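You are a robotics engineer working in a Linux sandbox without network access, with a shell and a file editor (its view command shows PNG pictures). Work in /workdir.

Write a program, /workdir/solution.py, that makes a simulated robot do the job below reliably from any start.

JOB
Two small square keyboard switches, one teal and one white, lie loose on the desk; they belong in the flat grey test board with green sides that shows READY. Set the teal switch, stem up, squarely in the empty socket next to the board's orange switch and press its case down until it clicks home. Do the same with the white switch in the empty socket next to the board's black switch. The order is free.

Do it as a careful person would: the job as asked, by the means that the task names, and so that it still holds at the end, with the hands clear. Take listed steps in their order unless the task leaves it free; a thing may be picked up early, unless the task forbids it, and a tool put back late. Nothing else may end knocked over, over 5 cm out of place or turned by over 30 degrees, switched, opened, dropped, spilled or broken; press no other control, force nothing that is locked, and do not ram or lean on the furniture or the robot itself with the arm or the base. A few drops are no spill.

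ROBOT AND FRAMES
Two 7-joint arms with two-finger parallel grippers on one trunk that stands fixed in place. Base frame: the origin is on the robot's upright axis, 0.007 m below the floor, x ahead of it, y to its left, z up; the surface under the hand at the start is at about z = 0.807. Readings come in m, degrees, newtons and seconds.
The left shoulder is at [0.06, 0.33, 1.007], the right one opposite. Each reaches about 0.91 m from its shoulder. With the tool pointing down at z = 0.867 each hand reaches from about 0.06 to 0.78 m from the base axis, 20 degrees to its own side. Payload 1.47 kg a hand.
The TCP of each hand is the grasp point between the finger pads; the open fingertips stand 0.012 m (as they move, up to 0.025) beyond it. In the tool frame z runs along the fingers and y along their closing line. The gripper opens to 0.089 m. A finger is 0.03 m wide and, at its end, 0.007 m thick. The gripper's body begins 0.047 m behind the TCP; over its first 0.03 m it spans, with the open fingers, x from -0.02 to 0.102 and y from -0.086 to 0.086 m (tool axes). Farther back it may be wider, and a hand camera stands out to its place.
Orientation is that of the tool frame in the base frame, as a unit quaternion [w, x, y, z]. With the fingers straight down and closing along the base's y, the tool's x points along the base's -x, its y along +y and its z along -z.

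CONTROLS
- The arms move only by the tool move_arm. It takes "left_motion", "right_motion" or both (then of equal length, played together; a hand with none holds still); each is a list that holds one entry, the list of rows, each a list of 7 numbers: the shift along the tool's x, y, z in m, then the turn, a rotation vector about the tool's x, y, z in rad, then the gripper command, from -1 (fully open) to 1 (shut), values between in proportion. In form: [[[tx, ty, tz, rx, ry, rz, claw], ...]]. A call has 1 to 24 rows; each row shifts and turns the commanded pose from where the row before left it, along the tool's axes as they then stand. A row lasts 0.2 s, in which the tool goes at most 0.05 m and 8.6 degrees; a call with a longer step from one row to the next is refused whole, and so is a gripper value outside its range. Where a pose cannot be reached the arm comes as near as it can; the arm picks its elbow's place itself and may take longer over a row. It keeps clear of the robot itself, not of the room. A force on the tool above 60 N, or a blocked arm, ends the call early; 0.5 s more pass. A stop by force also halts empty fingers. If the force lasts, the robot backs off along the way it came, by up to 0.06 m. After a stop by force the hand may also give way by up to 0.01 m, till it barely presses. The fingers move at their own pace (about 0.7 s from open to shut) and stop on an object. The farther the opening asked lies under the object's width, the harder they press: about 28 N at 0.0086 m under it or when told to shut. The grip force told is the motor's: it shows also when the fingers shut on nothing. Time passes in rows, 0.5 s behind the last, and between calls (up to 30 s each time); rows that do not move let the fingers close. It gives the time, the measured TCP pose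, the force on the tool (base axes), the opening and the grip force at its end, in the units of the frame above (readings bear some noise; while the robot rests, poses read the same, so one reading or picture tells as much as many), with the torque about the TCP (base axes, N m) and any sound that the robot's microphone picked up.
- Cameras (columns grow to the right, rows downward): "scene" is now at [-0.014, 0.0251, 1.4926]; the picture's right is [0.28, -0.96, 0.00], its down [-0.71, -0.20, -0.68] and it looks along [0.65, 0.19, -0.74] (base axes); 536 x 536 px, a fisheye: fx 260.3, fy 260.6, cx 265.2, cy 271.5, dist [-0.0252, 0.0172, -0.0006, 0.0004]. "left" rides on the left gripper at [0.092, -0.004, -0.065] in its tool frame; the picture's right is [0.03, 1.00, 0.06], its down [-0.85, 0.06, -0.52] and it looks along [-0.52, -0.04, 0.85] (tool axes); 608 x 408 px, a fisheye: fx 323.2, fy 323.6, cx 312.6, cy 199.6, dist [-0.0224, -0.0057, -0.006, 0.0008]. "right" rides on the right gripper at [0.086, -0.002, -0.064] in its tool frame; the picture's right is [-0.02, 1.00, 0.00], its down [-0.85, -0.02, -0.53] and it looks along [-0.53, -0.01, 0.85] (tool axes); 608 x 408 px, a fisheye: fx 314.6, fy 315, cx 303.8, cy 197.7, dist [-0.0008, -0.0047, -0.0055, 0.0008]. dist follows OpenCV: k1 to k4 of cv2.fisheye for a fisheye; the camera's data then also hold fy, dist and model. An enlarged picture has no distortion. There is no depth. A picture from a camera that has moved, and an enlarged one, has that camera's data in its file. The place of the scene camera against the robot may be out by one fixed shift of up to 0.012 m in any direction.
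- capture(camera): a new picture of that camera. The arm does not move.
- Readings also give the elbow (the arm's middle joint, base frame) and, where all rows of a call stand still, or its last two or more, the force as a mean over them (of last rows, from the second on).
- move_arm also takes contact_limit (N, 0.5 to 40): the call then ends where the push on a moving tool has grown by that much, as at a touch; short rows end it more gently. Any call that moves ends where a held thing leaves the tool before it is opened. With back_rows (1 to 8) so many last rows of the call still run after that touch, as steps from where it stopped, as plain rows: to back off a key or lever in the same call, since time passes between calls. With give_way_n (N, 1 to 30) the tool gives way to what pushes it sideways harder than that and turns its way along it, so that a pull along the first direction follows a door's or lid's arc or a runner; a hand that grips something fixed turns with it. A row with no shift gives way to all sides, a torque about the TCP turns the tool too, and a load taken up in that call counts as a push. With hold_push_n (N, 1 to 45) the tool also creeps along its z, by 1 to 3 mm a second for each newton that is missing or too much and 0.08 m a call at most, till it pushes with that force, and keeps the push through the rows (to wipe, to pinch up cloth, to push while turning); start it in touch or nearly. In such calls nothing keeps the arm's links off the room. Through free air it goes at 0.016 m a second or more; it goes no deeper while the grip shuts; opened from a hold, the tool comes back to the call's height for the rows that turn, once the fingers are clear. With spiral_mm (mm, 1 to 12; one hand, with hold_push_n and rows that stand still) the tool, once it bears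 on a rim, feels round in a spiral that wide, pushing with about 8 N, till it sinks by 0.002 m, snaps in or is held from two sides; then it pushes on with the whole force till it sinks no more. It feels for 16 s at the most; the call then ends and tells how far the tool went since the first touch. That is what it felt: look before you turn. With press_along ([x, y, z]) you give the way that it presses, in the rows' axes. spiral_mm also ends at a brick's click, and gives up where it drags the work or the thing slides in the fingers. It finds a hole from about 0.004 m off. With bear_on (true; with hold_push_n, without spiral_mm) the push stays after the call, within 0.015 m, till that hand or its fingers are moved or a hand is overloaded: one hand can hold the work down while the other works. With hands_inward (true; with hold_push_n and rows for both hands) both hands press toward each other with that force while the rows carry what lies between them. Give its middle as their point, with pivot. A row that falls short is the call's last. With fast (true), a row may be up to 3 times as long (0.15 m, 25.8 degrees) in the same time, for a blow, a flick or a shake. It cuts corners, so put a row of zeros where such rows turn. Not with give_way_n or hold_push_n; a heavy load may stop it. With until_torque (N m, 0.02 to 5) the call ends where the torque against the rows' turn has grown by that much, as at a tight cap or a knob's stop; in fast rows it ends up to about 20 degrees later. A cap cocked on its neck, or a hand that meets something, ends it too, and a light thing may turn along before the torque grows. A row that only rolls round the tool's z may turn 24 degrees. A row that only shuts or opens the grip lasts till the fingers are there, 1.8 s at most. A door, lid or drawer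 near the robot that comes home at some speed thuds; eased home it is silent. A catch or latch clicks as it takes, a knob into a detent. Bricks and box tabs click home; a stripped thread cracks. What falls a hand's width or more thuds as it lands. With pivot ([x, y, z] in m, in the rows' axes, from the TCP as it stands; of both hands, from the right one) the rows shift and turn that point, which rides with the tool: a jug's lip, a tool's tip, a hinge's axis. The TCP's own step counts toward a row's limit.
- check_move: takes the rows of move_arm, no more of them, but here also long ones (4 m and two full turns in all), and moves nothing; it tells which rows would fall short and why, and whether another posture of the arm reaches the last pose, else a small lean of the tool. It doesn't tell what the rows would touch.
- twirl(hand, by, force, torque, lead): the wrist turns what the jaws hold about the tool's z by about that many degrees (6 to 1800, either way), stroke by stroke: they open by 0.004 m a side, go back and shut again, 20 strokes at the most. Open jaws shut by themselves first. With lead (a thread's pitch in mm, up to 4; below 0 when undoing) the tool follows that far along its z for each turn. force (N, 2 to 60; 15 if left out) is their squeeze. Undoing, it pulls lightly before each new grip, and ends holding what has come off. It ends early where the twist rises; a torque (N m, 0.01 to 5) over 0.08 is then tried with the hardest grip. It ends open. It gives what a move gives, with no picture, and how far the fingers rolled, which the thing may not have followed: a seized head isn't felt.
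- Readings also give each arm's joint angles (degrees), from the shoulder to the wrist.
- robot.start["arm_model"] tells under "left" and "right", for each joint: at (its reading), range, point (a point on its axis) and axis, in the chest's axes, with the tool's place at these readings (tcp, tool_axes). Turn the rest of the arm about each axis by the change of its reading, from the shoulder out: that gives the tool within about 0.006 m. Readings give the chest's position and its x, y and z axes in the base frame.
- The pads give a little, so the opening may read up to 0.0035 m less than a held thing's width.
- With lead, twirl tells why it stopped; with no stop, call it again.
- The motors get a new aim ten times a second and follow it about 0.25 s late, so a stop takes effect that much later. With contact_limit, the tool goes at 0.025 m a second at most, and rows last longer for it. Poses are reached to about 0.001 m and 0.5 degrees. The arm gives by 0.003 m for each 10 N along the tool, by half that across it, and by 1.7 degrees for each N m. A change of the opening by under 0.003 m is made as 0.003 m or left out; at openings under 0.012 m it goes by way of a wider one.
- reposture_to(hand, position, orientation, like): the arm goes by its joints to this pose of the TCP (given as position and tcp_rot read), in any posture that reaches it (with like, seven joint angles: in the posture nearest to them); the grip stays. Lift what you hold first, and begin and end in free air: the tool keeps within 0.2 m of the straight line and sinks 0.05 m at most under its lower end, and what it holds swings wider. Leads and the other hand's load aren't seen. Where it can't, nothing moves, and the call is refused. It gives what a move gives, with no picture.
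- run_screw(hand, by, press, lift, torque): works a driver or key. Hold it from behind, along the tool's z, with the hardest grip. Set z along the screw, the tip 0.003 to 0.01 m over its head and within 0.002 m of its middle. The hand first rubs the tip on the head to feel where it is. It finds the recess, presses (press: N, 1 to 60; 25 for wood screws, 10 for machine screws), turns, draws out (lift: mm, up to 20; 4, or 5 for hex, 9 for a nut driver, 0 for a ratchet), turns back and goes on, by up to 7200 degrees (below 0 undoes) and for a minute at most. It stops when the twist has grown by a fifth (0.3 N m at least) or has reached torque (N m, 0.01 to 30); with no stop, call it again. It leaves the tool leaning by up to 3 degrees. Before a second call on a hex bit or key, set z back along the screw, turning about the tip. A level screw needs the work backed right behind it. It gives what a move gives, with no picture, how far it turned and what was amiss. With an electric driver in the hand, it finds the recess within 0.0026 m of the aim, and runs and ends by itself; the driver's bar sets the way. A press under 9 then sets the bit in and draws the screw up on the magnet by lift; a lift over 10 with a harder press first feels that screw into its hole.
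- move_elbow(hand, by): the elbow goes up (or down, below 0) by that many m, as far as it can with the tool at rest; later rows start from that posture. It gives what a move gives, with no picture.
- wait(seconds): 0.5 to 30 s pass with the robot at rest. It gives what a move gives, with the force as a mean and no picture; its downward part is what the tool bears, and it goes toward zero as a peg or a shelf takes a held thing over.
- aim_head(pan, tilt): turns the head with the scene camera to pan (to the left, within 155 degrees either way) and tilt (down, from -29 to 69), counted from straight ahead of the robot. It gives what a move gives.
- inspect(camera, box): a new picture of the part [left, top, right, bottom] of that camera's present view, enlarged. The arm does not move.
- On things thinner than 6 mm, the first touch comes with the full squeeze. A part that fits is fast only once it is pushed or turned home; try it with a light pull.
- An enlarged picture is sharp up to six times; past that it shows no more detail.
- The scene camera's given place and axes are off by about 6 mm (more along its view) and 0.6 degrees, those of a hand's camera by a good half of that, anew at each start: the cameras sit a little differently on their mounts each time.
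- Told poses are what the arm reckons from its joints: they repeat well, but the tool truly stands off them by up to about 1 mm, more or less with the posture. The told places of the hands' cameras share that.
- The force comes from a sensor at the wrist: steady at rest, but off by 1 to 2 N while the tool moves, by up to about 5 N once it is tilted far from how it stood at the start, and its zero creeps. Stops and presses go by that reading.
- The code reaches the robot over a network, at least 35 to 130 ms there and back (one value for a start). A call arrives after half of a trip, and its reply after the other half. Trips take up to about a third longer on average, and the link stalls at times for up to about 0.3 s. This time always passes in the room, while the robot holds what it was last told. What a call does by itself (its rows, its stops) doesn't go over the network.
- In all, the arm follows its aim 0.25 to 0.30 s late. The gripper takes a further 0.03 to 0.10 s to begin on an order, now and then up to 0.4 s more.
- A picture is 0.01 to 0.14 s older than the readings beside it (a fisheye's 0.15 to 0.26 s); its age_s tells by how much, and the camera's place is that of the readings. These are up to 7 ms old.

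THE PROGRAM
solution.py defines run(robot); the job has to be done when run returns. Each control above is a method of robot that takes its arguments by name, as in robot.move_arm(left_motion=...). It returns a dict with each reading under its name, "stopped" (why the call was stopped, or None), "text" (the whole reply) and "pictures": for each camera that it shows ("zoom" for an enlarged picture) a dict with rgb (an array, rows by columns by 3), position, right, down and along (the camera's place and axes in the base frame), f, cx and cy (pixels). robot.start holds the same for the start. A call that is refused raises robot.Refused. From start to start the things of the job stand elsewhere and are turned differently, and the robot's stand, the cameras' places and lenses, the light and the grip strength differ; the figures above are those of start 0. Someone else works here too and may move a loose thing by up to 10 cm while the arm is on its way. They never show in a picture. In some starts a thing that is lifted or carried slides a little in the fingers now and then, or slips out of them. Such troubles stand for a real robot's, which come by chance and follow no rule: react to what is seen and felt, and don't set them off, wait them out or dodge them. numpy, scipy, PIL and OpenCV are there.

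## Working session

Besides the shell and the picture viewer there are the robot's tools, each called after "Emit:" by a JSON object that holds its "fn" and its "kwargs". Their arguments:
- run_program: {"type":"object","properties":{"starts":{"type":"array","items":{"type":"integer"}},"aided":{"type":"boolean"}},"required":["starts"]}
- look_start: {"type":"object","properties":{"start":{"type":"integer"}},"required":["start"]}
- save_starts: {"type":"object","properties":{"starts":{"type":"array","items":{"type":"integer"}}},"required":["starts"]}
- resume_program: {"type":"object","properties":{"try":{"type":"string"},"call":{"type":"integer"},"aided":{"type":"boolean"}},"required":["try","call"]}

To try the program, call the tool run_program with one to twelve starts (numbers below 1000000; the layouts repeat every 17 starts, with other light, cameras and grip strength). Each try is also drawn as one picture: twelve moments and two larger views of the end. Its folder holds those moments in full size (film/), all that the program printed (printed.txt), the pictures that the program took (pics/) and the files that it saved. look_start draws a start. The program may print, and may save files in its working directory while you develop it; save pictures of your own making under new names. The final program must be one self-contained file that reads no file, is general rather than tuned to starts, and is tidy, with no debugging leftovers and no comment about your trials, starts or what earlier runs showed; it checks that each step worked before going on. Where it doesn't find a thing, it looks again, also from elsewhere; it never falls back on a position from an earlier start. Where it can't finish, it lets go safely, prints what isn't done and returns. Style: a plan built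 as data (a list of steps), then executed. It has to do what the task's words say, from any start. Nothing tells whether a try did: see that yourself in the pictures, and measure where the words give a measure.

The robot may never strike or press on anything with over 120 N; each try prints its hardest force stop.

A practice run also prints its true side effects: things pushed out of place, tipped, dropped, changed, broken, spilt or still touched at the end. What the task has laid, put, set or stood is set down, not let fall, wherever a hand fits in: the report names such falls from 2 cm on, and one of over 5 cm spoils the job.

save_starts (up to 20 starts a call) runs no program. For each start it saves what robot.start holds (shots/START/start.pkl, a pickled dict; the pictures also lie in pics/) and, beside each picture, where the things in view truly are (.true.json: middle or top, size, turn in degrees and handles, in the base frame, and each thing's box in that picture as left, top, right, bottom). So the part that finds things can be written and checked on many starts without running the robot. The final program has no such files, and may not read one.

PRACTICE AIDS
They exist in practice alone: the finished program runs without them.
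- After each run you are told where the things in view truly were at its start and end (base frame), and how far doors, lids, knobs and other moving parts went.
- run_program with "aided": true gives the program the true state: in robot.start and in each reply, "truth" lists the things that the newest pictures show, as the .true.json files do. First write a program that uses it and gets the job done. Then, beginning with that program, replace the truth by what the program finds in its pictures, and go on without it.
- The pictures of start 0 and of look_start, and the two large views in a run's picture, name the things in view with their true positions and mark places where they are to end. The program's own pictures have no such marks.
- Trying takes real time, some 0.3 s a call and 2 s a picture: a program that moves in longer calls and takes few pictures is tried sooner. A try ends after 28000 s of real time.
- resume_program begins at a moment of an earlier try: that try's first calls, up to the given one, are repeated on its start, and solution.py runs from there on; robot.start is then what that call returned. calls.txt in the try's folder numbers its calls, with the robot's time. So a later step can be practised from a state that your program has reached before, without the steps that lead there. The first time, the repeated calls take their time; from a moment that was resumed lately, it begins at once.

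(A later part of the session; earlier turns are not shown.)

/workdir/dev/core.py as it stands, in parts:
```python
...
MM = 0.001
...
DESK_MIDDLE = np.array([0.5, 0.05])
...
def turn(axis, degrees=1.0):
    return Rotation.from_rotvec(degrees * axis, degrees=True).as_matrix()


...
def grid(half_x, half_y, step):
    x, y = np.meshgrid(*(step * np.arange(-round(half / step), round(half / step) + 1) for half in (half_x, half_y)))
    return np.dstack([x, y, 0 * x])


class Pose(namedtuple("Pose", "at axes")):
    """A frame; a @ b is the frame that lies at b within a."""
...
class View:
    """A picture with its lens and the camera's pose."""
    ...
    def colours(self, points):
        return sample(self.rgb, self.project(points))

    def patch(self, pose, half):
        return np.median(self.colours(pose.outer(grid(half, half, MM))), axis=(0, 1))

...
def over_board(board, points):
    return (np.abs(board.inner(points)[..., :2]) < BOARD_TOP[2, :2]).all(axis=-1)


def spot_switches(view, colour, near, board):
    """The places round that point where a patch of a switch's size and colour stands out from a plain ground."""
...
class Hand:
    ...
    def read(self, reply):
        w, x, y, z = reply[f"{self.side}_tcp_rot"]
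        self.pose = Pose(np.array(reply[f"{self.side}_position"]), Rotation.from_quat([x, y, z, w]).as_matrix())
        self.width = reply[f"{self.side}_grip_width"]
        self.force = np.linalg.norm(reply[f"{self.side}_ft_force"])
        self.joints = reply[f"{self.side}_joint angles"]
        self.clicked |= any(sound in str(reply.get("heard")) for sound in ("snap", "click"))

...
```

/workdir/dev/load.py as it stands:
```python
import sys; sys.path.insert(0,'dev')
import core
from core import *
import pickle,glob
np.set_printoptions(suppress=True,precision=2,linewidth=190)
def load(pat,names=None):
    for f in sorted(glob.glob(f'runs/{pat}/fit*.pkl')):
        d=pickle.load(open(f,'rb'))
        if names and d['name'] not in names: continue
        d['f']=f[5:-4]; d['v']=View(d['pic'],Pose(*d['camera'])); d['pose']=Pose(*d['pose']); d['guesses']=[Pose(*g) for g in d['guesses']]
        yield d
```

View /workdir/dev/a.png

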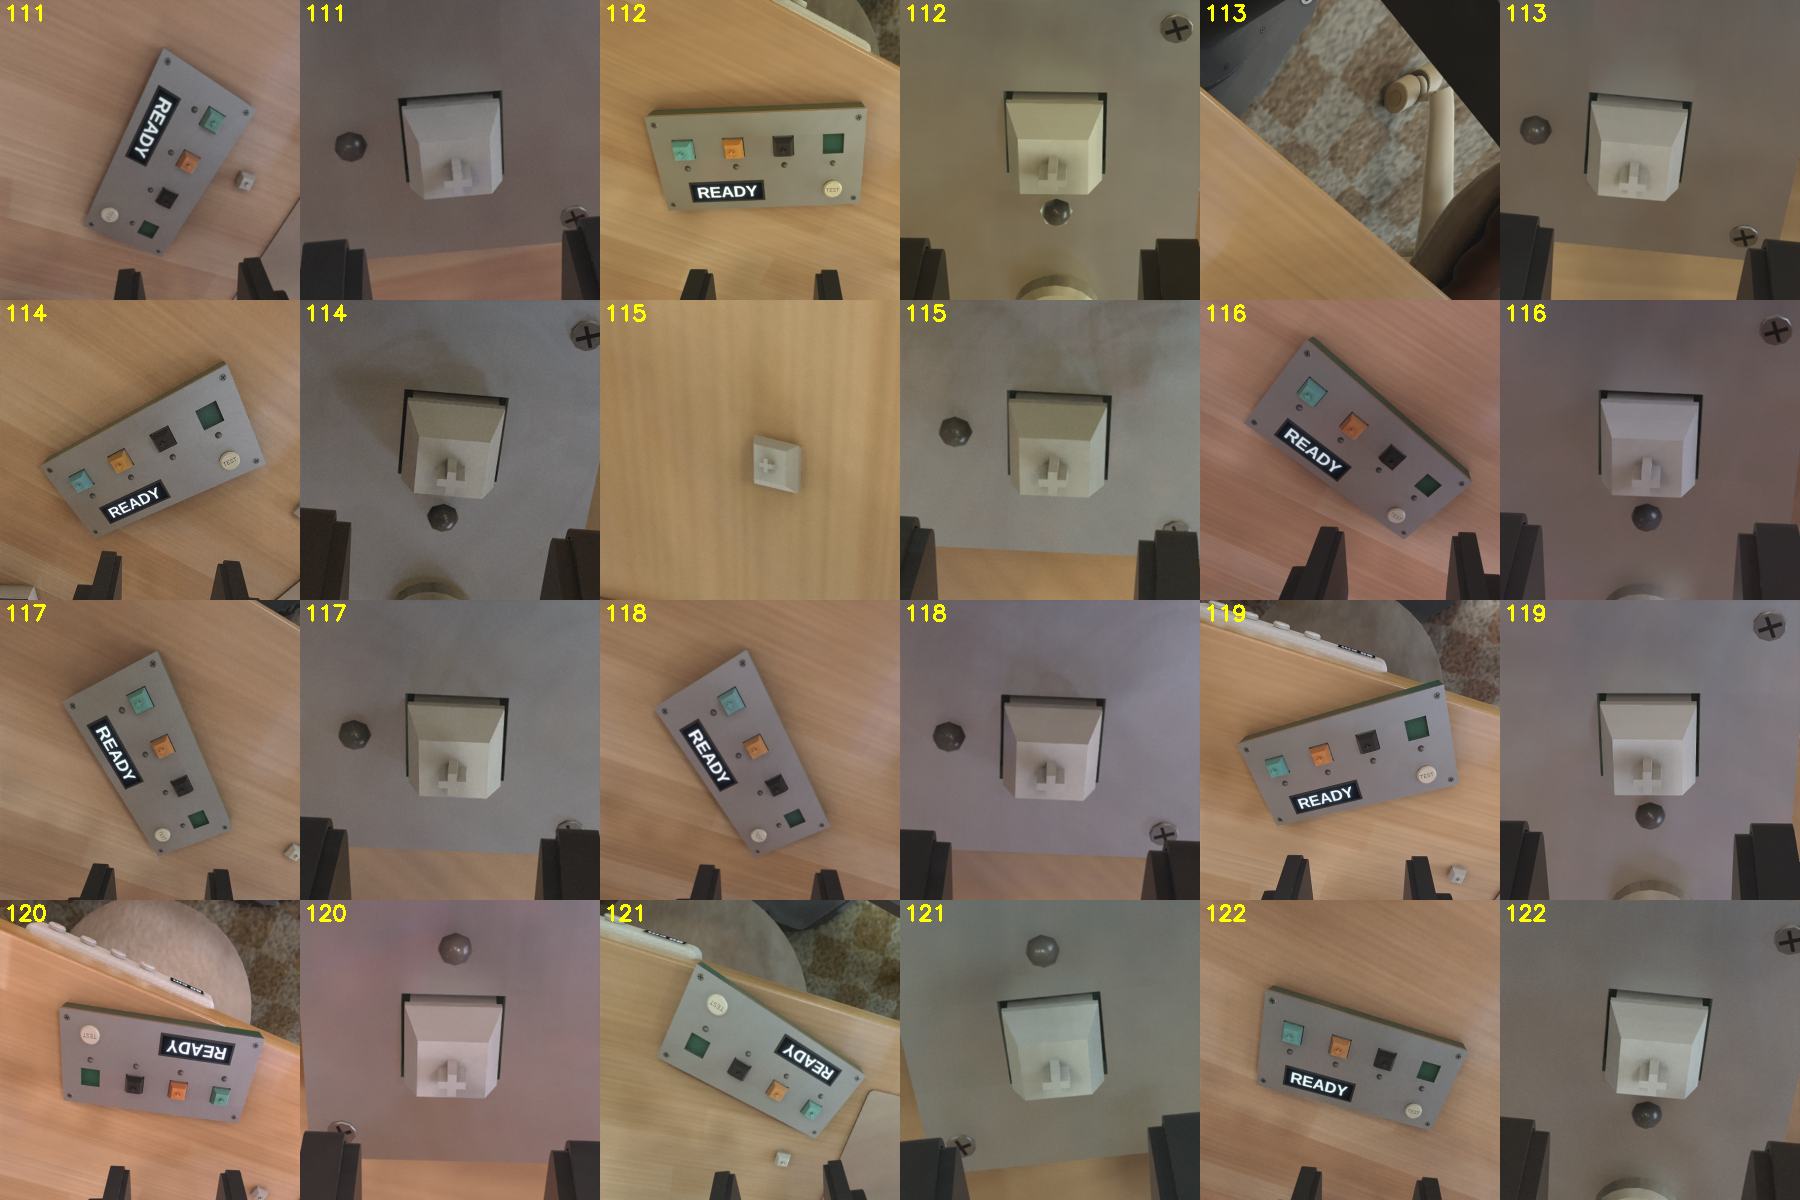

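View /workdir/runs/028_start115/film.png

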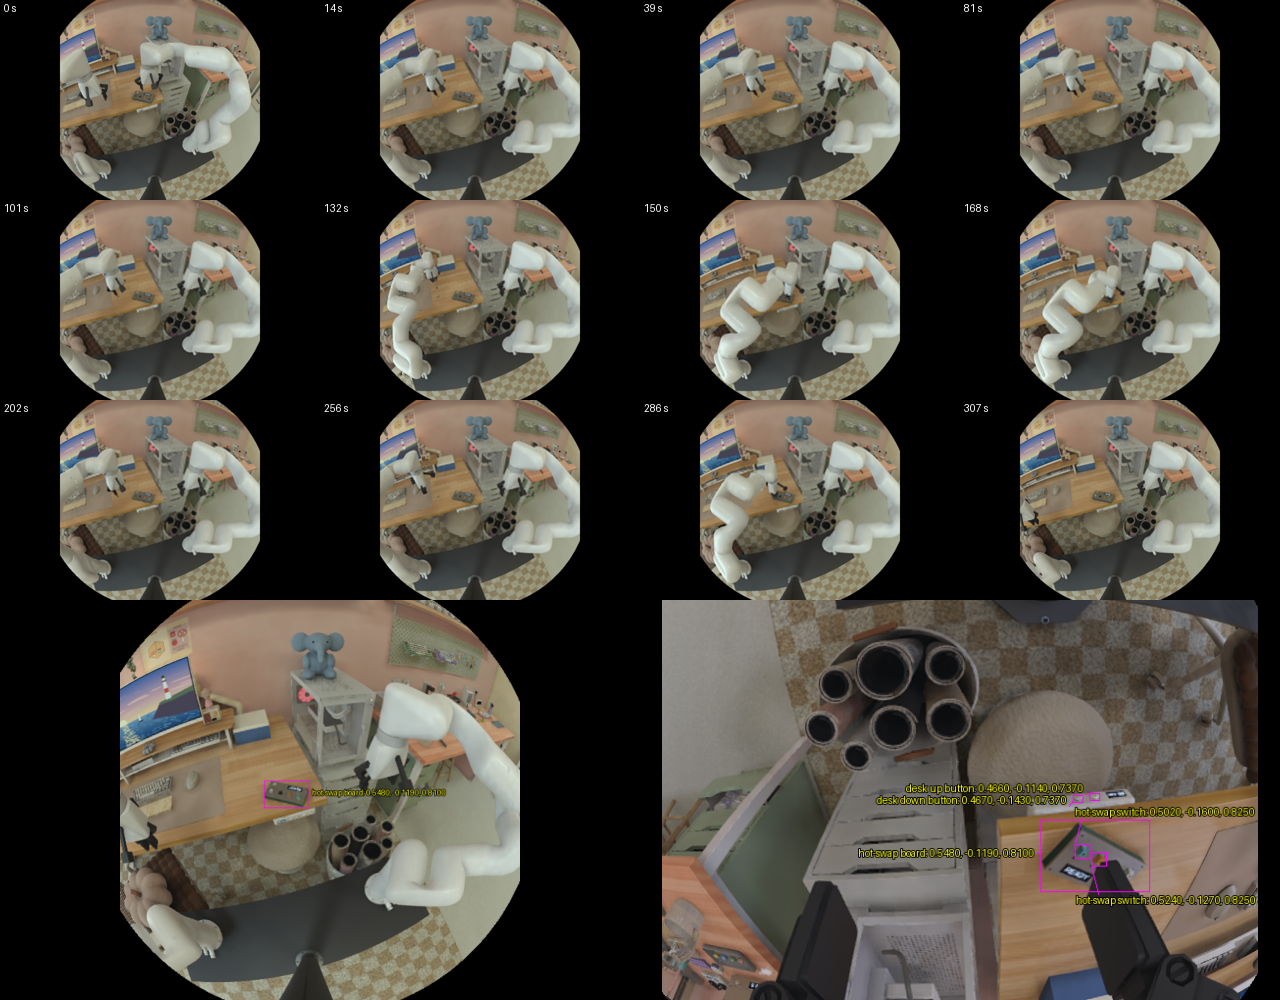

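View /workdir/runs/028_start113/film.png

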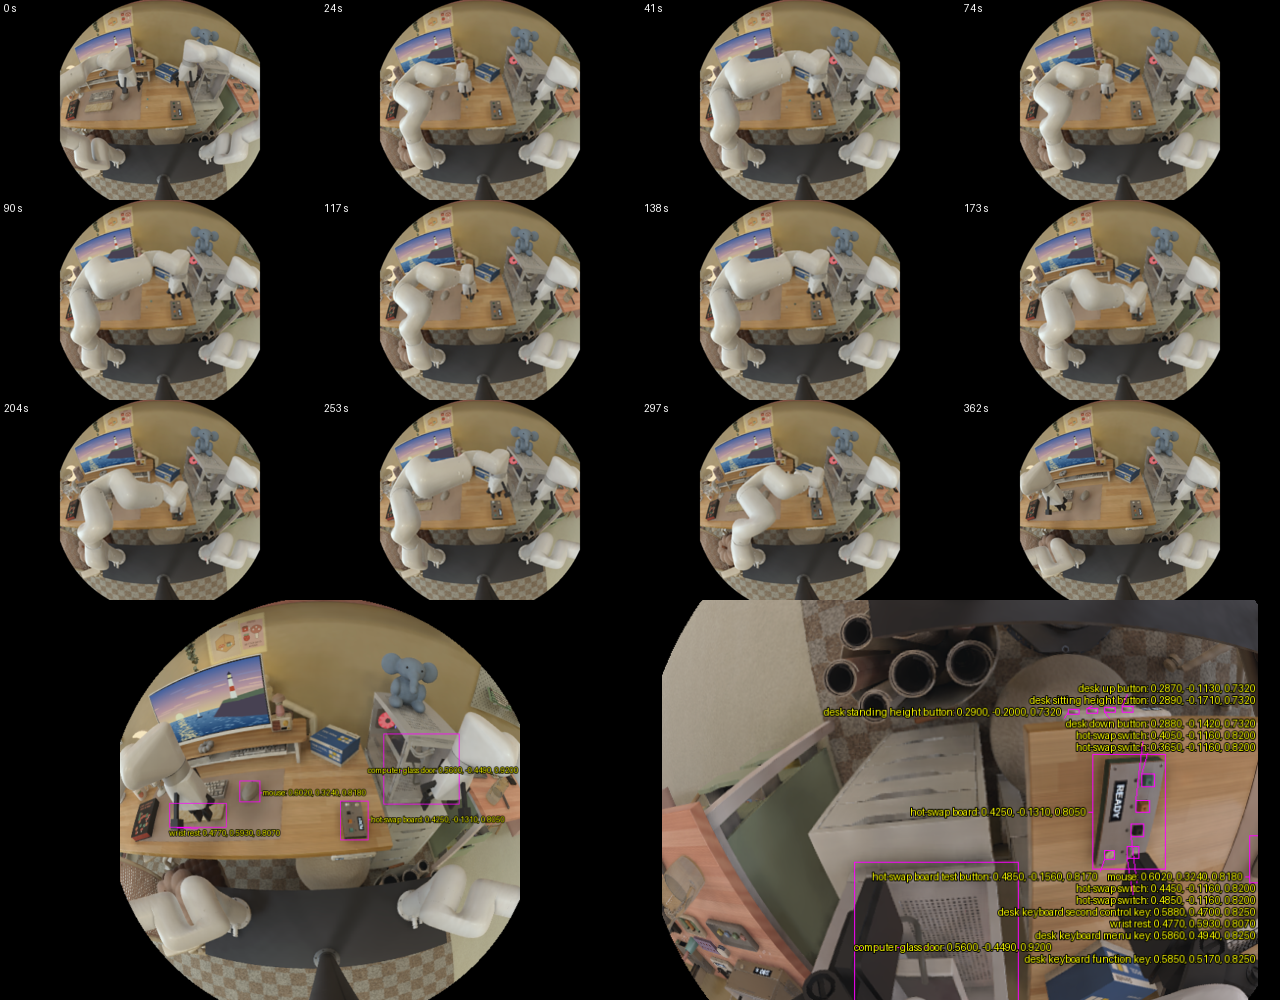

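```bash
cd /workdir && cut -c1-150 runs/028_start115/calls.txt | head -130; ls runs/028_start115 runs/028_start115/film
```

```text
1 3.8 s move_arm
2 7.4 s move_arm
3 8.4 s wait
4 9.5 s wait
5 9.6 s inspect
6 9.8 s capture
7 11.5 s wait
8 11.6 s inspect
9 13.9 s move_arm
10 14.0 s capture
11 15.1 s wait
12 16.2 s wait
13 16.3 s inspect
14 28.0 s wait
15 28.0 s inspect
16 38.8 s wait
17 38.9 s inspect
18 53.3 s wait
19 53.4 s inspect
20 54.7 s wait
21 54.8 s inspect
22 65.6 s wait
23 65.7 s inspect
24 81.3 s wait
25 81.4 s inspect
26 91.2 s wait
27 91.3 s inspect
28 100.6 s wait
29 100.7 s inspect
30 115.3 s wait
31 115.4 s inspect
32 131.9 s move_arm
33 133.4 s move_arm
34 134.4 s wait
35 134.5 s inspect
36 135.7 s wait
37 135.8 s inspect
38 137.3 s move_arm
39 140.6 s move_arm
40 141.7 s wait
41 142.8 s wait
42 142.9 s inspect
43 144.0 s move_arm
44 145.5 s move_arm
45 150.5 s move_arm
46 151.6 s wait
47 152.6 s wait
48 152.7 s inspect
49 153.9 s move_arm
50 156.9 s move_arm
51 159.2 s move_arm
52 161.4 s move_arm
53 163.6 s move_arm
54 165.8 s move_arm
55 168.1 s move_arm
56 170.3 s move_arm
57 171.3 s move_arm
58 172.7 s move_arm
59 173.8 s wait
60 174.9 s wait
61 175.0 s inspect
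62 176.5 s move_arm
63 178.6 s move_arm
64 178.7 s capture
65 180.4 s wait
66 181.4 s wait
67 181.5 s inspect
68 183.9 s move_arm
69 184.0 s capture
70 185.1 s wait
71 186.2 s wait
72 186.4 s inspect
73 201.7 s wait
74 201.8 s inspect
75 211.6 s wait
76 211.6 s inspect
77 225.9 s wait
78 226.0 s inspect
79 239.5 s wait
80 239.6 s inspect
81 256.0 s move_arm
82 256.1 s capture
83 257.2 s wait
84 258.3 s wait
85 258.3 s inspect
86 263.2 s move_arm
87 264.6 s move_arm
88 265.7 s wait
89 265.8 s inspect
90 266.9 s wait
91 267.0 s inspect
92 268.6 s move_arm
93 271.8 s move_arm
94 272.9 s wait
95 272.9 s inspect
96 274.1 s move_arm
97 275.5 s move_arm
98 278.4 s move_arm
99 279.4 s wait
100 279.8 s inspect
101 280.9 s move_arm
102 284.1 s move_arm
103 286.4 s move_arm
104 288.6 s move_arm
105 290.8 s move_arm
106 293.1 s move_arm
107 295.3 s move_arm
108 296.3 s move_arm
109 297.7 s move_arm
110 298.8 s wait
111 299.9 s wait
112 300.0 s inspect
113 301.6 s move_arm
114 307.0 s move_arm
runs/028_start115:
calls.txt
film
film.png
pics
printed.txt
solution.py

runs/028_start115/film:
00_0s.png
01_14s.png
02_39s.png
03_81s.png
04_101s.png
05_132s.png
06_150s.png
07_168s.png
08_202s.png
09_256s.png
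10_286s.png
11_307s.png
```

```bash
cd /workdir && cat dev/m.py; ls runs/028_start115/pics | grep -v json | tr '\n' ' '
```

```text
import sys,cv2,numpy as np
ims=[];D=None
for a in sys.argv[1:]:
    if not a.isdigit(): D=a; continue
    im=cv2.imread(f'runs/{D}/fit{int(a):03d}.jpg'); ims.append(cv2.resize(im,(500,500),interpolation=cv2.INTER_AREA))
n=3 if len(ims)<=6 else 4
while len(ims)%n: ims.append(ims[0]*0)
cv2.imwrite('dev/a.png',np.vstack([np.hstack(ims[i:i+n]) for i in range(0,len(ims),n)]))
000_left.png 000_right.png 000_scene.png 006_zoom.png 007_left.png 009_zoom.png 012_left.png 015_zoom.png 018_zoom.png 021_zoom.png 024_zoom.png 026_zoom.png 029_zoom.png 032_zoom.png 035_zoom.png 038_zoom.png 041_zoom.png 046_zoom.png 048_zoom.png 054_zoom.png 061_zoom.png 076_zoom.png 080_left.png 083_zoom.png 085_left.png 088_zoom.png 091_zoom.png 093_zoom.png 096_zoom.png 099_zoom.png 102_left.png 105_zoom.png 109_zoom.png 111_zoom.png 116_zoom.png 121_zoom.png 134_zoom.png 
```

```bash
cd /workdir && python3 - <<'E'
import cv2,numpy as np
D='runs/028_start115/pics/'
w=np.hstack([cv2.imread(D+f) for f in ('012_left.png','085_left.png','102_left.png')])
z=[15,18,21,24,26,29,32,35,38,41,83,88,91,93,96,99,105,76]
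ims=[]
for n in z:
    im=cv2.resize(cv2.imread(D+f'{n:03d}_zoom.png'),(304,304),interpolation=cv2.INTER_AREA); cv2.putText(im,str(n),(4,20),0,.7,(0,255,255),2); ims.append(im)
cv2.imwrite('dev/a.png',np.vstack([w]+[np.hstack(ims[i:i+6]) for i in range(0,18,6)]))
E
```

```text
(no output)
```

View /workdir/dev/a.png

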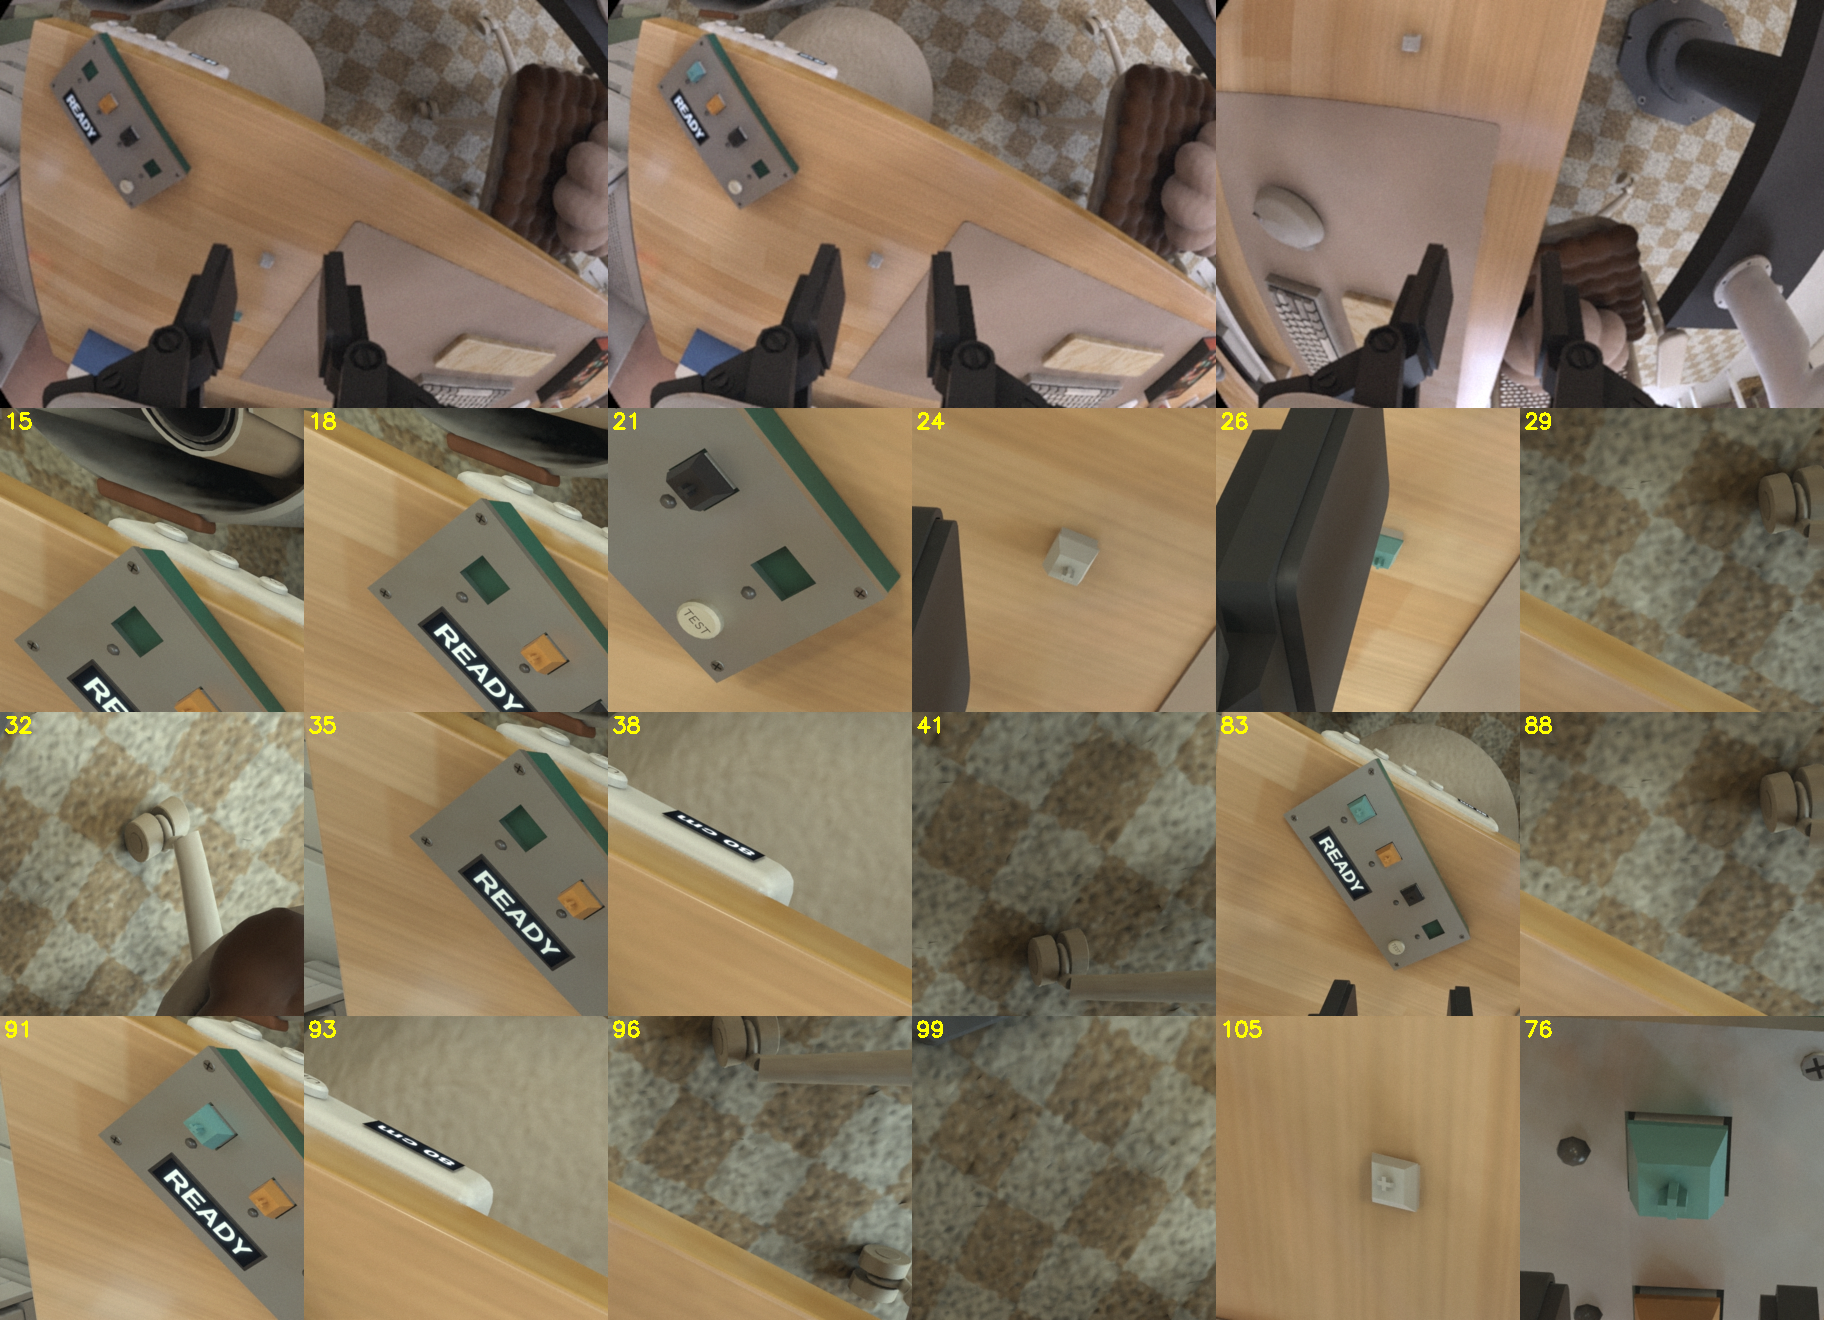

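```bash
cd /workdir && ls dev; ls runs | tr '\n' ' '; echo; ls shots 2>/dev/null | tr '\n' ' '; echo; cat runs/028_start115/pics/012_left.json; echo; ls runs/027_*/ | head -30; ls runs/027_*/pics | head -20; nproc
```

```text
a.png
b.png
build.sh
cal1.py
cal2.py
core.py
core_v1.py
core_v2.py
dbg.py
e20.py
e21.py
e22.py
e23.py
e24.py
e25.py
e26.py
e27.py
e28.py
e29.py
e30.py
ed.py
ends.py
geom.py
hooks.py
lib0.py
load.py
m.py
mont.py
rect.py
rect2.py
sheet_left0.png
sheet_left1.png
sheet_right0.png
sheet_right1.png
sheet_scene0.png
sheet_scene1.png
t1.py
t2.py
t30.py
t31.py
t32.py
t5.py
t6.py
t7.py
tab.py
v.sh
vis.py
x1.py
x2.py
x3.py
x4.py
x5.py
x6.py
002_start1 003_start0 004_start0 005_start0 007_start0 008_start0 009_start12 009_start3 009_start5 009_start9 010_start0 010_start13 011_start13 011_start14 011_start2 011_start31 011_start8 011_start9 012_start14 013_start8 014_start14 014_start34 014_start35 014_start36 014_start37 014_start38 014_start39 014_start40 015_start37 016_start34 016_start35 016_start37 017_start35 018_start35 019_start41 019_start43 019_start48 020_start41 021_start13 021_start14 021_start3 021_start35 022_start13 022_start35 023_start13 023_start14 024_start102 024_start103 024_start104 024_start105 024_start106 024_start107 024_start108 024_start109 024_start110 025_start10 025_start11 025_start12 026_start10 026_start11 026_start12 027_start11 027_start13 028_start111 028_start112 028_start113 028_start114 028_start115 028_start116 028_start117 028_start118 028_start119 028_start120 028_start121 028_start122 
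0 1 10 1002 11 12 13 14 15 16 17 18 19 2 20 2004 21 22 23 24 25 26 27 28 29 3 30 30013 31 32 33 4 5 6 7 8 9 
{"position": [0.3818, 0.0148, 1.0888], "right": [-0.4807, 0.8769, -0.0064], "down": [0.7465, 0.413, 0.5217], "along": [0.4601, 0.246, -0.8532], "f": 329.3, "cx": 312.0, "cy": 203.5, "fy": 329.7, "dist": [-0.0294, 0.0158, -0.0045, 0.001], "model": "fisheye", "age_s": 0.17}
runs/027_start11/:
calls.txt
film
film.png
fit000.jpg
fit000.pkl
fit001.jpg
fit001.pkl
fit002.jpg
fit002.pkl
fit003.jpg
fit003.pkl
fit004.jpg
fit004.pkl
fit005.jpg
fit005.pkl
fit006.jpg
fit006.pkl
fit007.jpg
fit007.pkl
fit008.jpg
fit008.pkl
fit009.jpg
fit009.pkl
fit010.jpg
fit010.pkl
fit011.jpg
fit011.pkl
fit012.jpg
fit012.pkl
runs/027_start11/pics:
000_left.json
000_left.png
000_right.json
000_right.png
000_scene.json
000_scene.png
006_zoom.json
006_zoom.png
007_left.json
007_left.png
009_zoom.json
009_zoom.png
012_left.json
012_left.png
015_zoom.json
015_zoom.png
018_zoom.json
018_zoom.png
024_zoom.json
2
```

Emit:
{"fn": "save_starts", "kwargs": {"starts": [102,103,104,105,106,107,108,109,110,111,112,113,114,115,116,117,118,120,121,122]}}

```text
shots/102: start.pkl, pics/000_scene.true.json, pics/000_right.true.json, pics/000_left.true.json
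shots/103: start.pkl, pics/000_scene.true.json, pics/000_right.true.json, pics/000_left.true.json
shots/104: start.pkl, pics/000_scene.true.json, pics/000_right.true.json, pics/000_left.true.json
shots/105: start.pkl, pics/000_scene.true.json, pics/000_right.true.json, pics/000_left.true.json
shots/106: start.pkl, pics/000_scene.true.json, pics/000_right.true.json, pics/000_left.true.json
shots/107: start.pkl, pics/000_scene.true.json, pics/000_right.true.json, pics/000_left.true.json
shots/108: start.pkl, pics/000_scene.true.json, pics/000_right.true.json, pics/000_left.true.json
shots/109: start.pkl, pics/000_scene.true.json, pics/000_right.true.json, pics/000_left.true.json
shots/110: start.pkl, pics/000_scene.true.json, pics/000_right.true.json, pics/000_left.true.json
shots/111: start.pkl, pics/000_scene.true.json, pics/000_right.true.json, pics/000_left.true.json
shots/112: start.pkl, pics/000_scene.true.json, pics/000_right.true.json, pics/000_left.true.json
shots/113: start.pkl, pics/000_scene.true.json, pics/000_right.true.json, pics/000_left.true.json
shots/114: start.pkl, pics/000_scene.true.json, pics/000_right.true.json, pics/000_left.true.json
shots/115: start.pkl, pics/000_scene.true.json, pics/000_right.true.json, pics/000_left.true.json
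shots/116: start.pkl, pics/000_scene.true.json, pics/000_right.true.json, pics/000_left.true.json
shots/117: start.pkl, pics/000_scene.true.json, pics/000_right.true.json, pics/000_left.true.json
shots/118: start.pkl, pics/000_scene.true.json, pics/000_right.true.json, pics/000_left.true.json
shots/120: start.pkl, pics/000_scene.true.json, pics/000_right.true.json, pics/000_left.true.json
shots/121: start.pkl, pics/000_scene.true.json, pics/000_right.true.json, pics/000_left.true.json
shots/122: start.pkl, pics/000_scene.true.json, pics/000_right.true.json, pics/000_left.true.json
```

Emit:
{"fn": "save_starts", "kwargs": {"starts": [34,35,36,37,38,39,40,41,43,48]}}

```text
shots/34: start.pkl, pics/000_scene.true.json, pics/000_right.true.json, pics/000_left.true.json
shots/35: start.pkl, pics/000_scene.true.json, pics/000_right.true.json, pics/000_left.true.json
shots/36: start.pkl, pics/000_scene.true.json, pics/000_right.true.json, pics/000_left.true.json
shots/37: start.pkl, pics/000_scene.true.json, pics/000_right.true.json, pics/000_left.true.json
shots/38: start.pkl, pics/000_scene.true.json, pics/000_right.true.json, pics/000_left.true.json
shots/39: start.pkl, pics/000_scene.true.json, pics/000_right.true.json, pics/000_left.true.json
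shots/40: start.pkl, pics/000_scene.true.json, pics/000_right.true.json, pics/000_left.true.json
shots/41: start.pkl, pics/000_scene.true.json, pics/000_right.true.json, pics/000_left.true.json
shots/43: start.pkl, pics/000_scene.true.json, pics/000_right.true.json, pics/000_left.true.json
shots/48: start.pkl, pics/000_scene.true.json, pics/000_right.true.json, pics/000_left.true.json
```

```bash
cd /workdir && ls shots/115/pics; head -c 900 shots/115/pics/*scene.true.json; echo; cat dev/ed.py; cat dev/t32.py | head -40
```

```text
000_left.json
000_left.png
000_left.true.json
000_right.json
000_right.png
000_right.true.json
000_scene.json
000_scene.png
000_scene.true.json
{"time_s": 0.0, "things": [{"name": "hot-swap board", "centre": [0.546, -0.118, 0.81], "size": [0.17, 0.085, 0.02], "yaw": 55.0, "tilt": 0, "foot_top_z": [0.8, 0.82], "box": [193, 243, 253, 278]}, {"name": "hot-swap switch", "centre": [0.522, -0.126, 0.825], "size": [0.015, 0.015, 0.016], "yaw": 55.0, "tilt": 0, "foot_top_z": [0.816, 0.833]}, {"name": "hot-swap switch", "centre": [0.545, -0.093, 0.825], "size": [0.015, 0.015, 0.016], "yaw": 55.0, "tilt": 0, "foot_top_z": [0.816, 0.833]}, {"name": "hot-swap board test button", "centre": [0.6, -0.083, 0.822], "handles": [[0.6, -0.083, 0.824]], "moves": "slides", "axis": [0.0, 0.0, -1.0], "now": -0.0, "shut_open": [0.0, 0.002]}, {"name": "desk down button", "centre": [0.467, -0.143, 0.737], "handles": [[0.465, -0.143, 0.737]], "moves": "slides", "axis": [1.0, 0.03, 0.0], "now": -0.0, "shut_open": [0.0, 0.002]}, {"name": "desk sitting height
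class Ed:
    def __enter__(s): s.s=open('/workdir/dev/core.py').read(); return s
    def __exit__(s,t,*a):
        if t is None: open('/workdir/dev/core.py','w').write(s.s)
    def rep(s,a,b):
        assert a in s.s,a
        s.s=s.s.replace(a,b)
    def between(s,a,b,new):
        i=s.s.index(a); j=s.s.index(b,i); s.s=s.s[:i]+new+s.s[j:]
from load import *
out=[]
for d in load('0[12]*',['SOCKET','BOARD']):
    if d['name']=='BOARD':
        if d['share']>.5: grey=d['v'].patch(d['pose'],40*MM)
        continue
    r,g,b=d['v'].patch(d['pose'],5*MM)/grey
    out.append((2*g/(r+b),g/r,g/b,g,d['share'],d['f']))
out.sort()
for o in out[:22]+out[-3:]: print(np.array(o[:5]),o[5])
print(len(out))
```

```bash
cd /workdir && cat > dev/t40.py <<'E'
import sys,glob,json,os,pickle
sys.path.insert(0,'dev')
from core import *
from PIL import Image
def load_view(f):
    j=json.load(open(f[:-4]+'.json')); j['rgb']=np.array(Image.open(f).convert('RGB')); return View(j)
def truth(s):
    T={}
    for f in glob.glob(f'shots/{s}/pics/*.true.json'):
        for t in json.load(open(f))['things']: T[(t['name'],tuple(t.get('centre',())))]=t
    b=[t for t in T.values() if t['name']=='hot-swap board']
    if not b: return None,None
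    b=b[0]; board=Pose(np.array(b['centre'])+0.01*Z,turn(Z,b['yaw']))
    sw=[np.array(t['centre']) for t in T.values() if t['name']=='hot-swap switch' and t['centre'][2]<b['centre'][2]+0.005]
    return board,sw
def data():
    seen=set(); out=[]
    for D in sorted(glob.glob('runs/0*'))[::-1]:
        s=int(D.split('start')[1])
        if s in seen: continue
        W=sorted(glob.glob(D+'/pics/*_left.png'))
        if len(W)<3: continue
        board,sw=truth(s)
        if board is None or len(sw)!=2: continue
        v=load_view(W[2])
        if abs(v.camera.at[2]-1.085)>0.02: continue
        seen.add(s)
        c=[np.log(v.patch(Pose(p,np.eye(3)),5*MM)+20)@[-1,1,0] for p in sw]
        i=int(np.argmax(c))
        if s==115: i=int(np.argmax([p[0] for p in sw]))
        out.append((s,v,board,{'teal':sw[i],'white':sw[1-i]}))
    return out
if __name__=='__main__':
    ims=[]
    for s,v,board,sw in sorted(data(),key=lambda d:d[0]):
        r=[]
        for c,p in sw.items():
            P=spot_switches(v,c,DESK_MIDDLE,board)
            d=np.linalg.norm(P[:,:2]-p[:2],axis=1) if len(P) else np.array([1])
            r.append(int(d.argmin()) if d.min()<0.02 else None)
            im=cv2.resize(np.uint8(v.colours(grid(.03,.03,MM)+p))[...,::-1],(120,120)); cv2.putText(im,f'{s} {r[-1]}',(2,14),0,.5,(0,0,0),2); ims.append(im)
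        print(s,s%17,r)
    while len(ims)%14: ims.append(ims[0]*0)
    cv2.imwrite('dev/a.png',np.vstack([np.hstack(ims[i:i+14]) for i in range(0,len(ims),14)]))
E
python3 dev/t40.py | tr '\n' ';'
```

```text
0 0 [0, 0];3 3 [0, 0];8 8 [0, 0];9 9 [0, 0];10 10 [0, 0];11 11 [0, 0];12 12 [0, 1];13 13 [None, None];14 14 [0, None];31 14 [0, 1];34 0 [0, 1];35 1 [0, 0];36 2 [0, 0];37 3 [0, 0];38 4 [0, 1];39 5 [0, 1];40 6 [0, 1];43 9 [0, 0];103 1 [1, 0];104 2 [0, 1];105 3 [0, 0];107 5 [0, 1];108 6 [0, 0];109 7 [0, 1];110 8 [0, 0];111 9 [0, 1];112 10 [0, 0];113 11 [0, 0];114 12 [0, 0];115 13 [4, None];116 14 [2, 2];117 15 [0, 0];118 16 [0, 0];120 1 [1, 0];121 2 [0, 0];122 3 [0, 2];
```

View /workdir/dev/a.png

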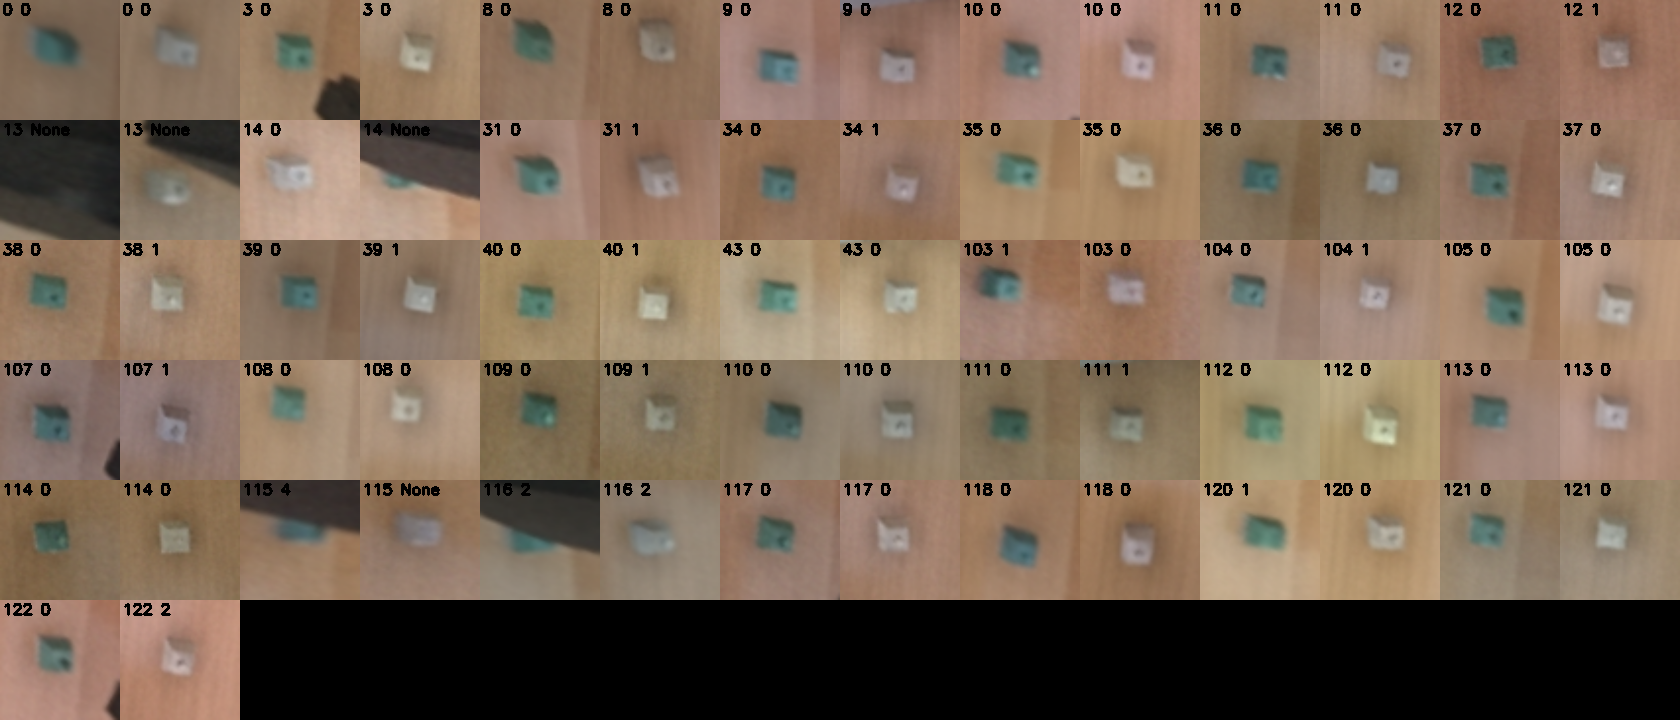

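```bash
cd /workdir && cat > dev/t41.py <<'E'
import sys
sys.path.insert(0,'dev')
from t40 import *
DATA=[]
for s,v,board,sw in sorted(data(),key=lambda d:d[0]):
    if s==14: sw={'teal':sw['white'],'white':sw['teal']}
    places = grid(0.38, 0.46, 2 * MM) + [*DESK_MIDDLE, board.at[2] - 5 * MM]
    L=np.log(v.colours(places)+20)
    prior=1 + (np.linalg.norm(places[..., :2] - DESK_MIDDLE, axis=2) / 0.25) ** 2 + 2 * over_board(board, places)
    DATA.append((s,places,L,prior,sw))
circle = [np.rint(11 * turn(Z, angle)[0, :2]).astype(int) for angle in range(0, 360, 30)]
def ev(w,floor,colour):
    R=[];M=[];S=[]
    for s,places,L,prior,sw in DATA:
        tone=cv2.blur(L@np.float32(w),(5,5))
        around=np.sort([np.roll(tone,st,(0,1)) for st in circle],axis=0)
        st=(tone-around[-2])/(around[-2]-around[3]+floor)/prior
        st=np.float32(st)
        pk=(st==cv2.dilate(st,np.ones((15,15))))&(st>0.02)
        P=places[pk];V=st[pk]
        me=np.linalg.norm(P[:,:2]-sw[colour][:2],axis=1)<0.02
        ot=np.linalg.norm(P[:,:2]-sw['teal' if colour=='white' else 'white'][:2],axis=1)<0.02
        m=V[me].max() if me.any() else 0
        R.append(int((V>m).sum())); M.append(m/V[~me&~ot].max()); S.append(m)
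    print(colour,w,floor,'ranks',sorted(R)[::-1][:8],'margins',np.round(sorted(M)[:6],2),'med',round(float(np.median(M)),2),'scores',np.round(sorted(S)[:3],2),flush=True)
for w in [(-.4,0,1),(-.6,0,1),(-.8,0,1),(-1,0,1),(-1,.3,.8)]:
    for f in (0.05,0.02): ev(w,f,'white')
for f in (0.05,0.02): ev((-1,.6,.4),f,'teal')
E
python3 dev/t41.py
```

```text
white (-0.4, 0, 1) 0.05 ranks [16, 14, 2, 2, 1, 1, 1, 1] margins [0.31 0.51 0.72 0.91 0.97 0.97] med 1.63 scores [0.39 0.56 0.7 ]
white (-0.4, 0, 1) 0.02 ranks [22, 16, 4, 4, 3, 2, 2, 2] margins [0.25 0.44 0.53 0.62 0.73 0.78] med 1.27 scores [0.44 0.63 0.83]
white (-0.6, 0, 1) 0.05 ranks [14, 9, 2, 1, 1, 1, 1, 1] margins [0.37 0.55 0.71 1.09 1.11 1.14] med 1.63 scores [0.57 0.65 0.86]
white (-0.6, 0, 1) 0.02 ranks [17, 10, 5, 2, 2, 2, 2, 1] margins [0.26 0.44 0.61 0.74 0.88 0.89] med 1.42 scores [0.67 0.74 1.04]
white (-0.8, 0, 1) 0.05 ranks [5, 1, 1, 1, 1, 1, 1, 1] margins [0.64 1.02 1.13 1.19 1.25 1.28] med 1.98 scores [0.76 0.97 1.01]
white (-0.8, 0, 1) 0.02 ranks [10, 2, 2, 2, 1, 1, 1, 1] margins [0.5  0.84 0.84 0.91 1.01 1.04] med 1.78 scores [0.86 1.21 1.23]
white (-1, 0, 1) 0.05 ranks [3, 3, 2, 2, 2, 2, 1, 1] margins [0.57 0.67 0.83 0.95 0.95 0.96] med 1.61 scores [0.89 0.99 1.  ]
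white (-1, 0, 1) 0.02 ranks [9, 4, 3, 2, 2, 2, 2, 2] margins [0.43 0.49 0.59 0.59 0.61 0.64] med 1.46 scores [1.03 1.24 1.24]
white (-1, 0.3, 0.8) 0.05 ranks [4, 1, 1, 1, 1, 1, 1, 1] margins [0.72 1.   1.05 1.08 1.08 1.12] med 1.86 scores [0.83 1.07 1.07]
white (-1, 0.3, 0.8) 0.02 ranks [9, 2, 2, 2, 2, 2, 2, 2] margins [0.48 0.64 0.64 0.69 0.73 0.82] med 1.71 scores [0.97 1.35 1.37]
teal (-1, 0.6, 0.4) 0.05 ranks [215, 11, 4, 2, 1, 1, 0, 0] margins [0.   0.41 0.51 0.98 1.29 1.54] med 3.1 scores [0.   0.53 0.85]
teal (-1, 0.6, 0.4) 0.02 ranks [233, 14, 6, 2, 2, 2, 0, 0] margins [0.   0.29 0.35 0.59 0.74 0.97] med 2.77 scores [0.   0.69 1.01]
```

```bash
cd /workdir && python3 - <<'E'
s=open('dev/t41.py').read()
s=s.replace("""        tone=cv2.blur(L@np.float32(w),(5,5))
""","""        tone=cv2.blur(L@np.float32(w).T,(5,5))
""").replace("st=(tone-around[-2])/(around[-2]-around[3]+floor)/prior","st=((tone-around[-2])/(around[-2]-around[3]+floor)).max(axis=2)/prior")
s=s[:s.index("for w in")]+"""
for f in (0.05,0.08,0.12):
    ev([(-.4,0,1),(-.8,0,1)],f,'white')
    ev([(-.8,0,1),(-.8,0,1)],f,'white')
    ev([(-.4,0,1),(-1,.2,1)],f,'white')
    ev([(-1,.6,.4)]*2,f,'teal')
"""
open('dev/t42.py','w').write(s)
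E
python3 dev/t42.py
```

```text
white [(-0.4, 0, 1), (-0.8, 0, 1)] 0.05 ranks [10, 2, 1, 1, 1, 1, 1, 1] margins [0.64 0.83 0.92 1.01 1.21 1.25] med 1.69 scores [0.76 0.97 1.01]
white [(-0.8, 0, 1), (-0.8, 0, 1)] 0.05 ranks [5, 1, 1, 1, 1, 1, 1, 1] margins [0.64 1.02 1.13 1.19 1.25 1.28] med 1.98 scores [0.76 0.97 1.01]
white [(-0.4, 0, 1), (-1, 0.2, 1)] 0.05 ranks [11, 2, 1, 1, 1, 1, 1, 1] margins [0.66 0.91 1.01 1.03 1.21 1.31] med 1.79 scores [0.8  1.06 1.1 ]
teal [(-1, 0.6, 0.4), (-1, 0.6, 0.4)] 0.05 ranks [215, 11, 4, 2, 1, 1, 0, 0] margins [0.   0.41 0.51 0.98 1.29 1.54] med 3.1 scores [0.   0.53 0.85]
white [(-0.4, 0, 1), (-0.8, 0, 1)] 0.08 ranks [6, 2, 2, 1, 1, 1, 1, 1] margins [0.76 0.92 0.98 1.15 1.25 1.27] med 1.75 scores [0.67 0.81 0.84]
white [(-0.8, 0, 1), (-0.8, 0, 1)] 0.08 ranks [2, 1, 1, 1, 1, 1, 1, 1] margins [0.76 1.04 1.17 1.18 1.48 1.5 ] med 1.99 scores [0.67 0.81 0.84]
white [(-0.4, 0, 1), (-1, 0.2, 1)] 0.08 ranks [5, 1, 1, 1, 1, 1, 1, 1] margins [0.77 1.02 1.09 1.26 1.28 1.3 ] med 1.86 scores [0.71 0.89 0.92]
teal [(-1, 0.6, 0.4), (-1, 0.6, 0.4)] 0.08 ranks [185, 6, 4, 1, 1, 0, 0, 0] margins [0.   0.48 0.58 1.22 1.66 1.88] med 3.35 scores [0.   0.43 0.73]
white [(-0.4, 0, 1), (-0.8, 0, 1)] 0.12 ranks [4, 2, 1, 1, 1, 1, 1, 1] margins [0.82 0.84 1.07 1.11 1.2  1.33] med 1.73 scores [0.59 0.66 0.68]
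white [(-0.8, 0, 1), (-0.8, 0, 1)] 0.12 ranks [2, 1, 1, 1, 1, 1, 1, 1] margins [0.87 1.06 1.16 1.23 1.43 1.6 ] med 2.05 scores [0.59 0.66 0.68]
white [(-0.4, 0, 1), (-1, 0.2, 1)] 0.12 ranks [4, 1, 1, 1, 1, 1, 1, 1] margins [0.88 0.93 1.19 1.23 1.3  1.31] med 1.87 scores [0.63 0.73 0.76]
teal [(-1, 0.6, 0.4), (-1, 0.6, 0.4)] 0.12 ranks [153, 6, 2, 1, 0, 0, 0, 0] margins [0.   0.45 0.65 1.3  1.97 2.15] med 3.63 scores [0.   0.35 0.61]
```

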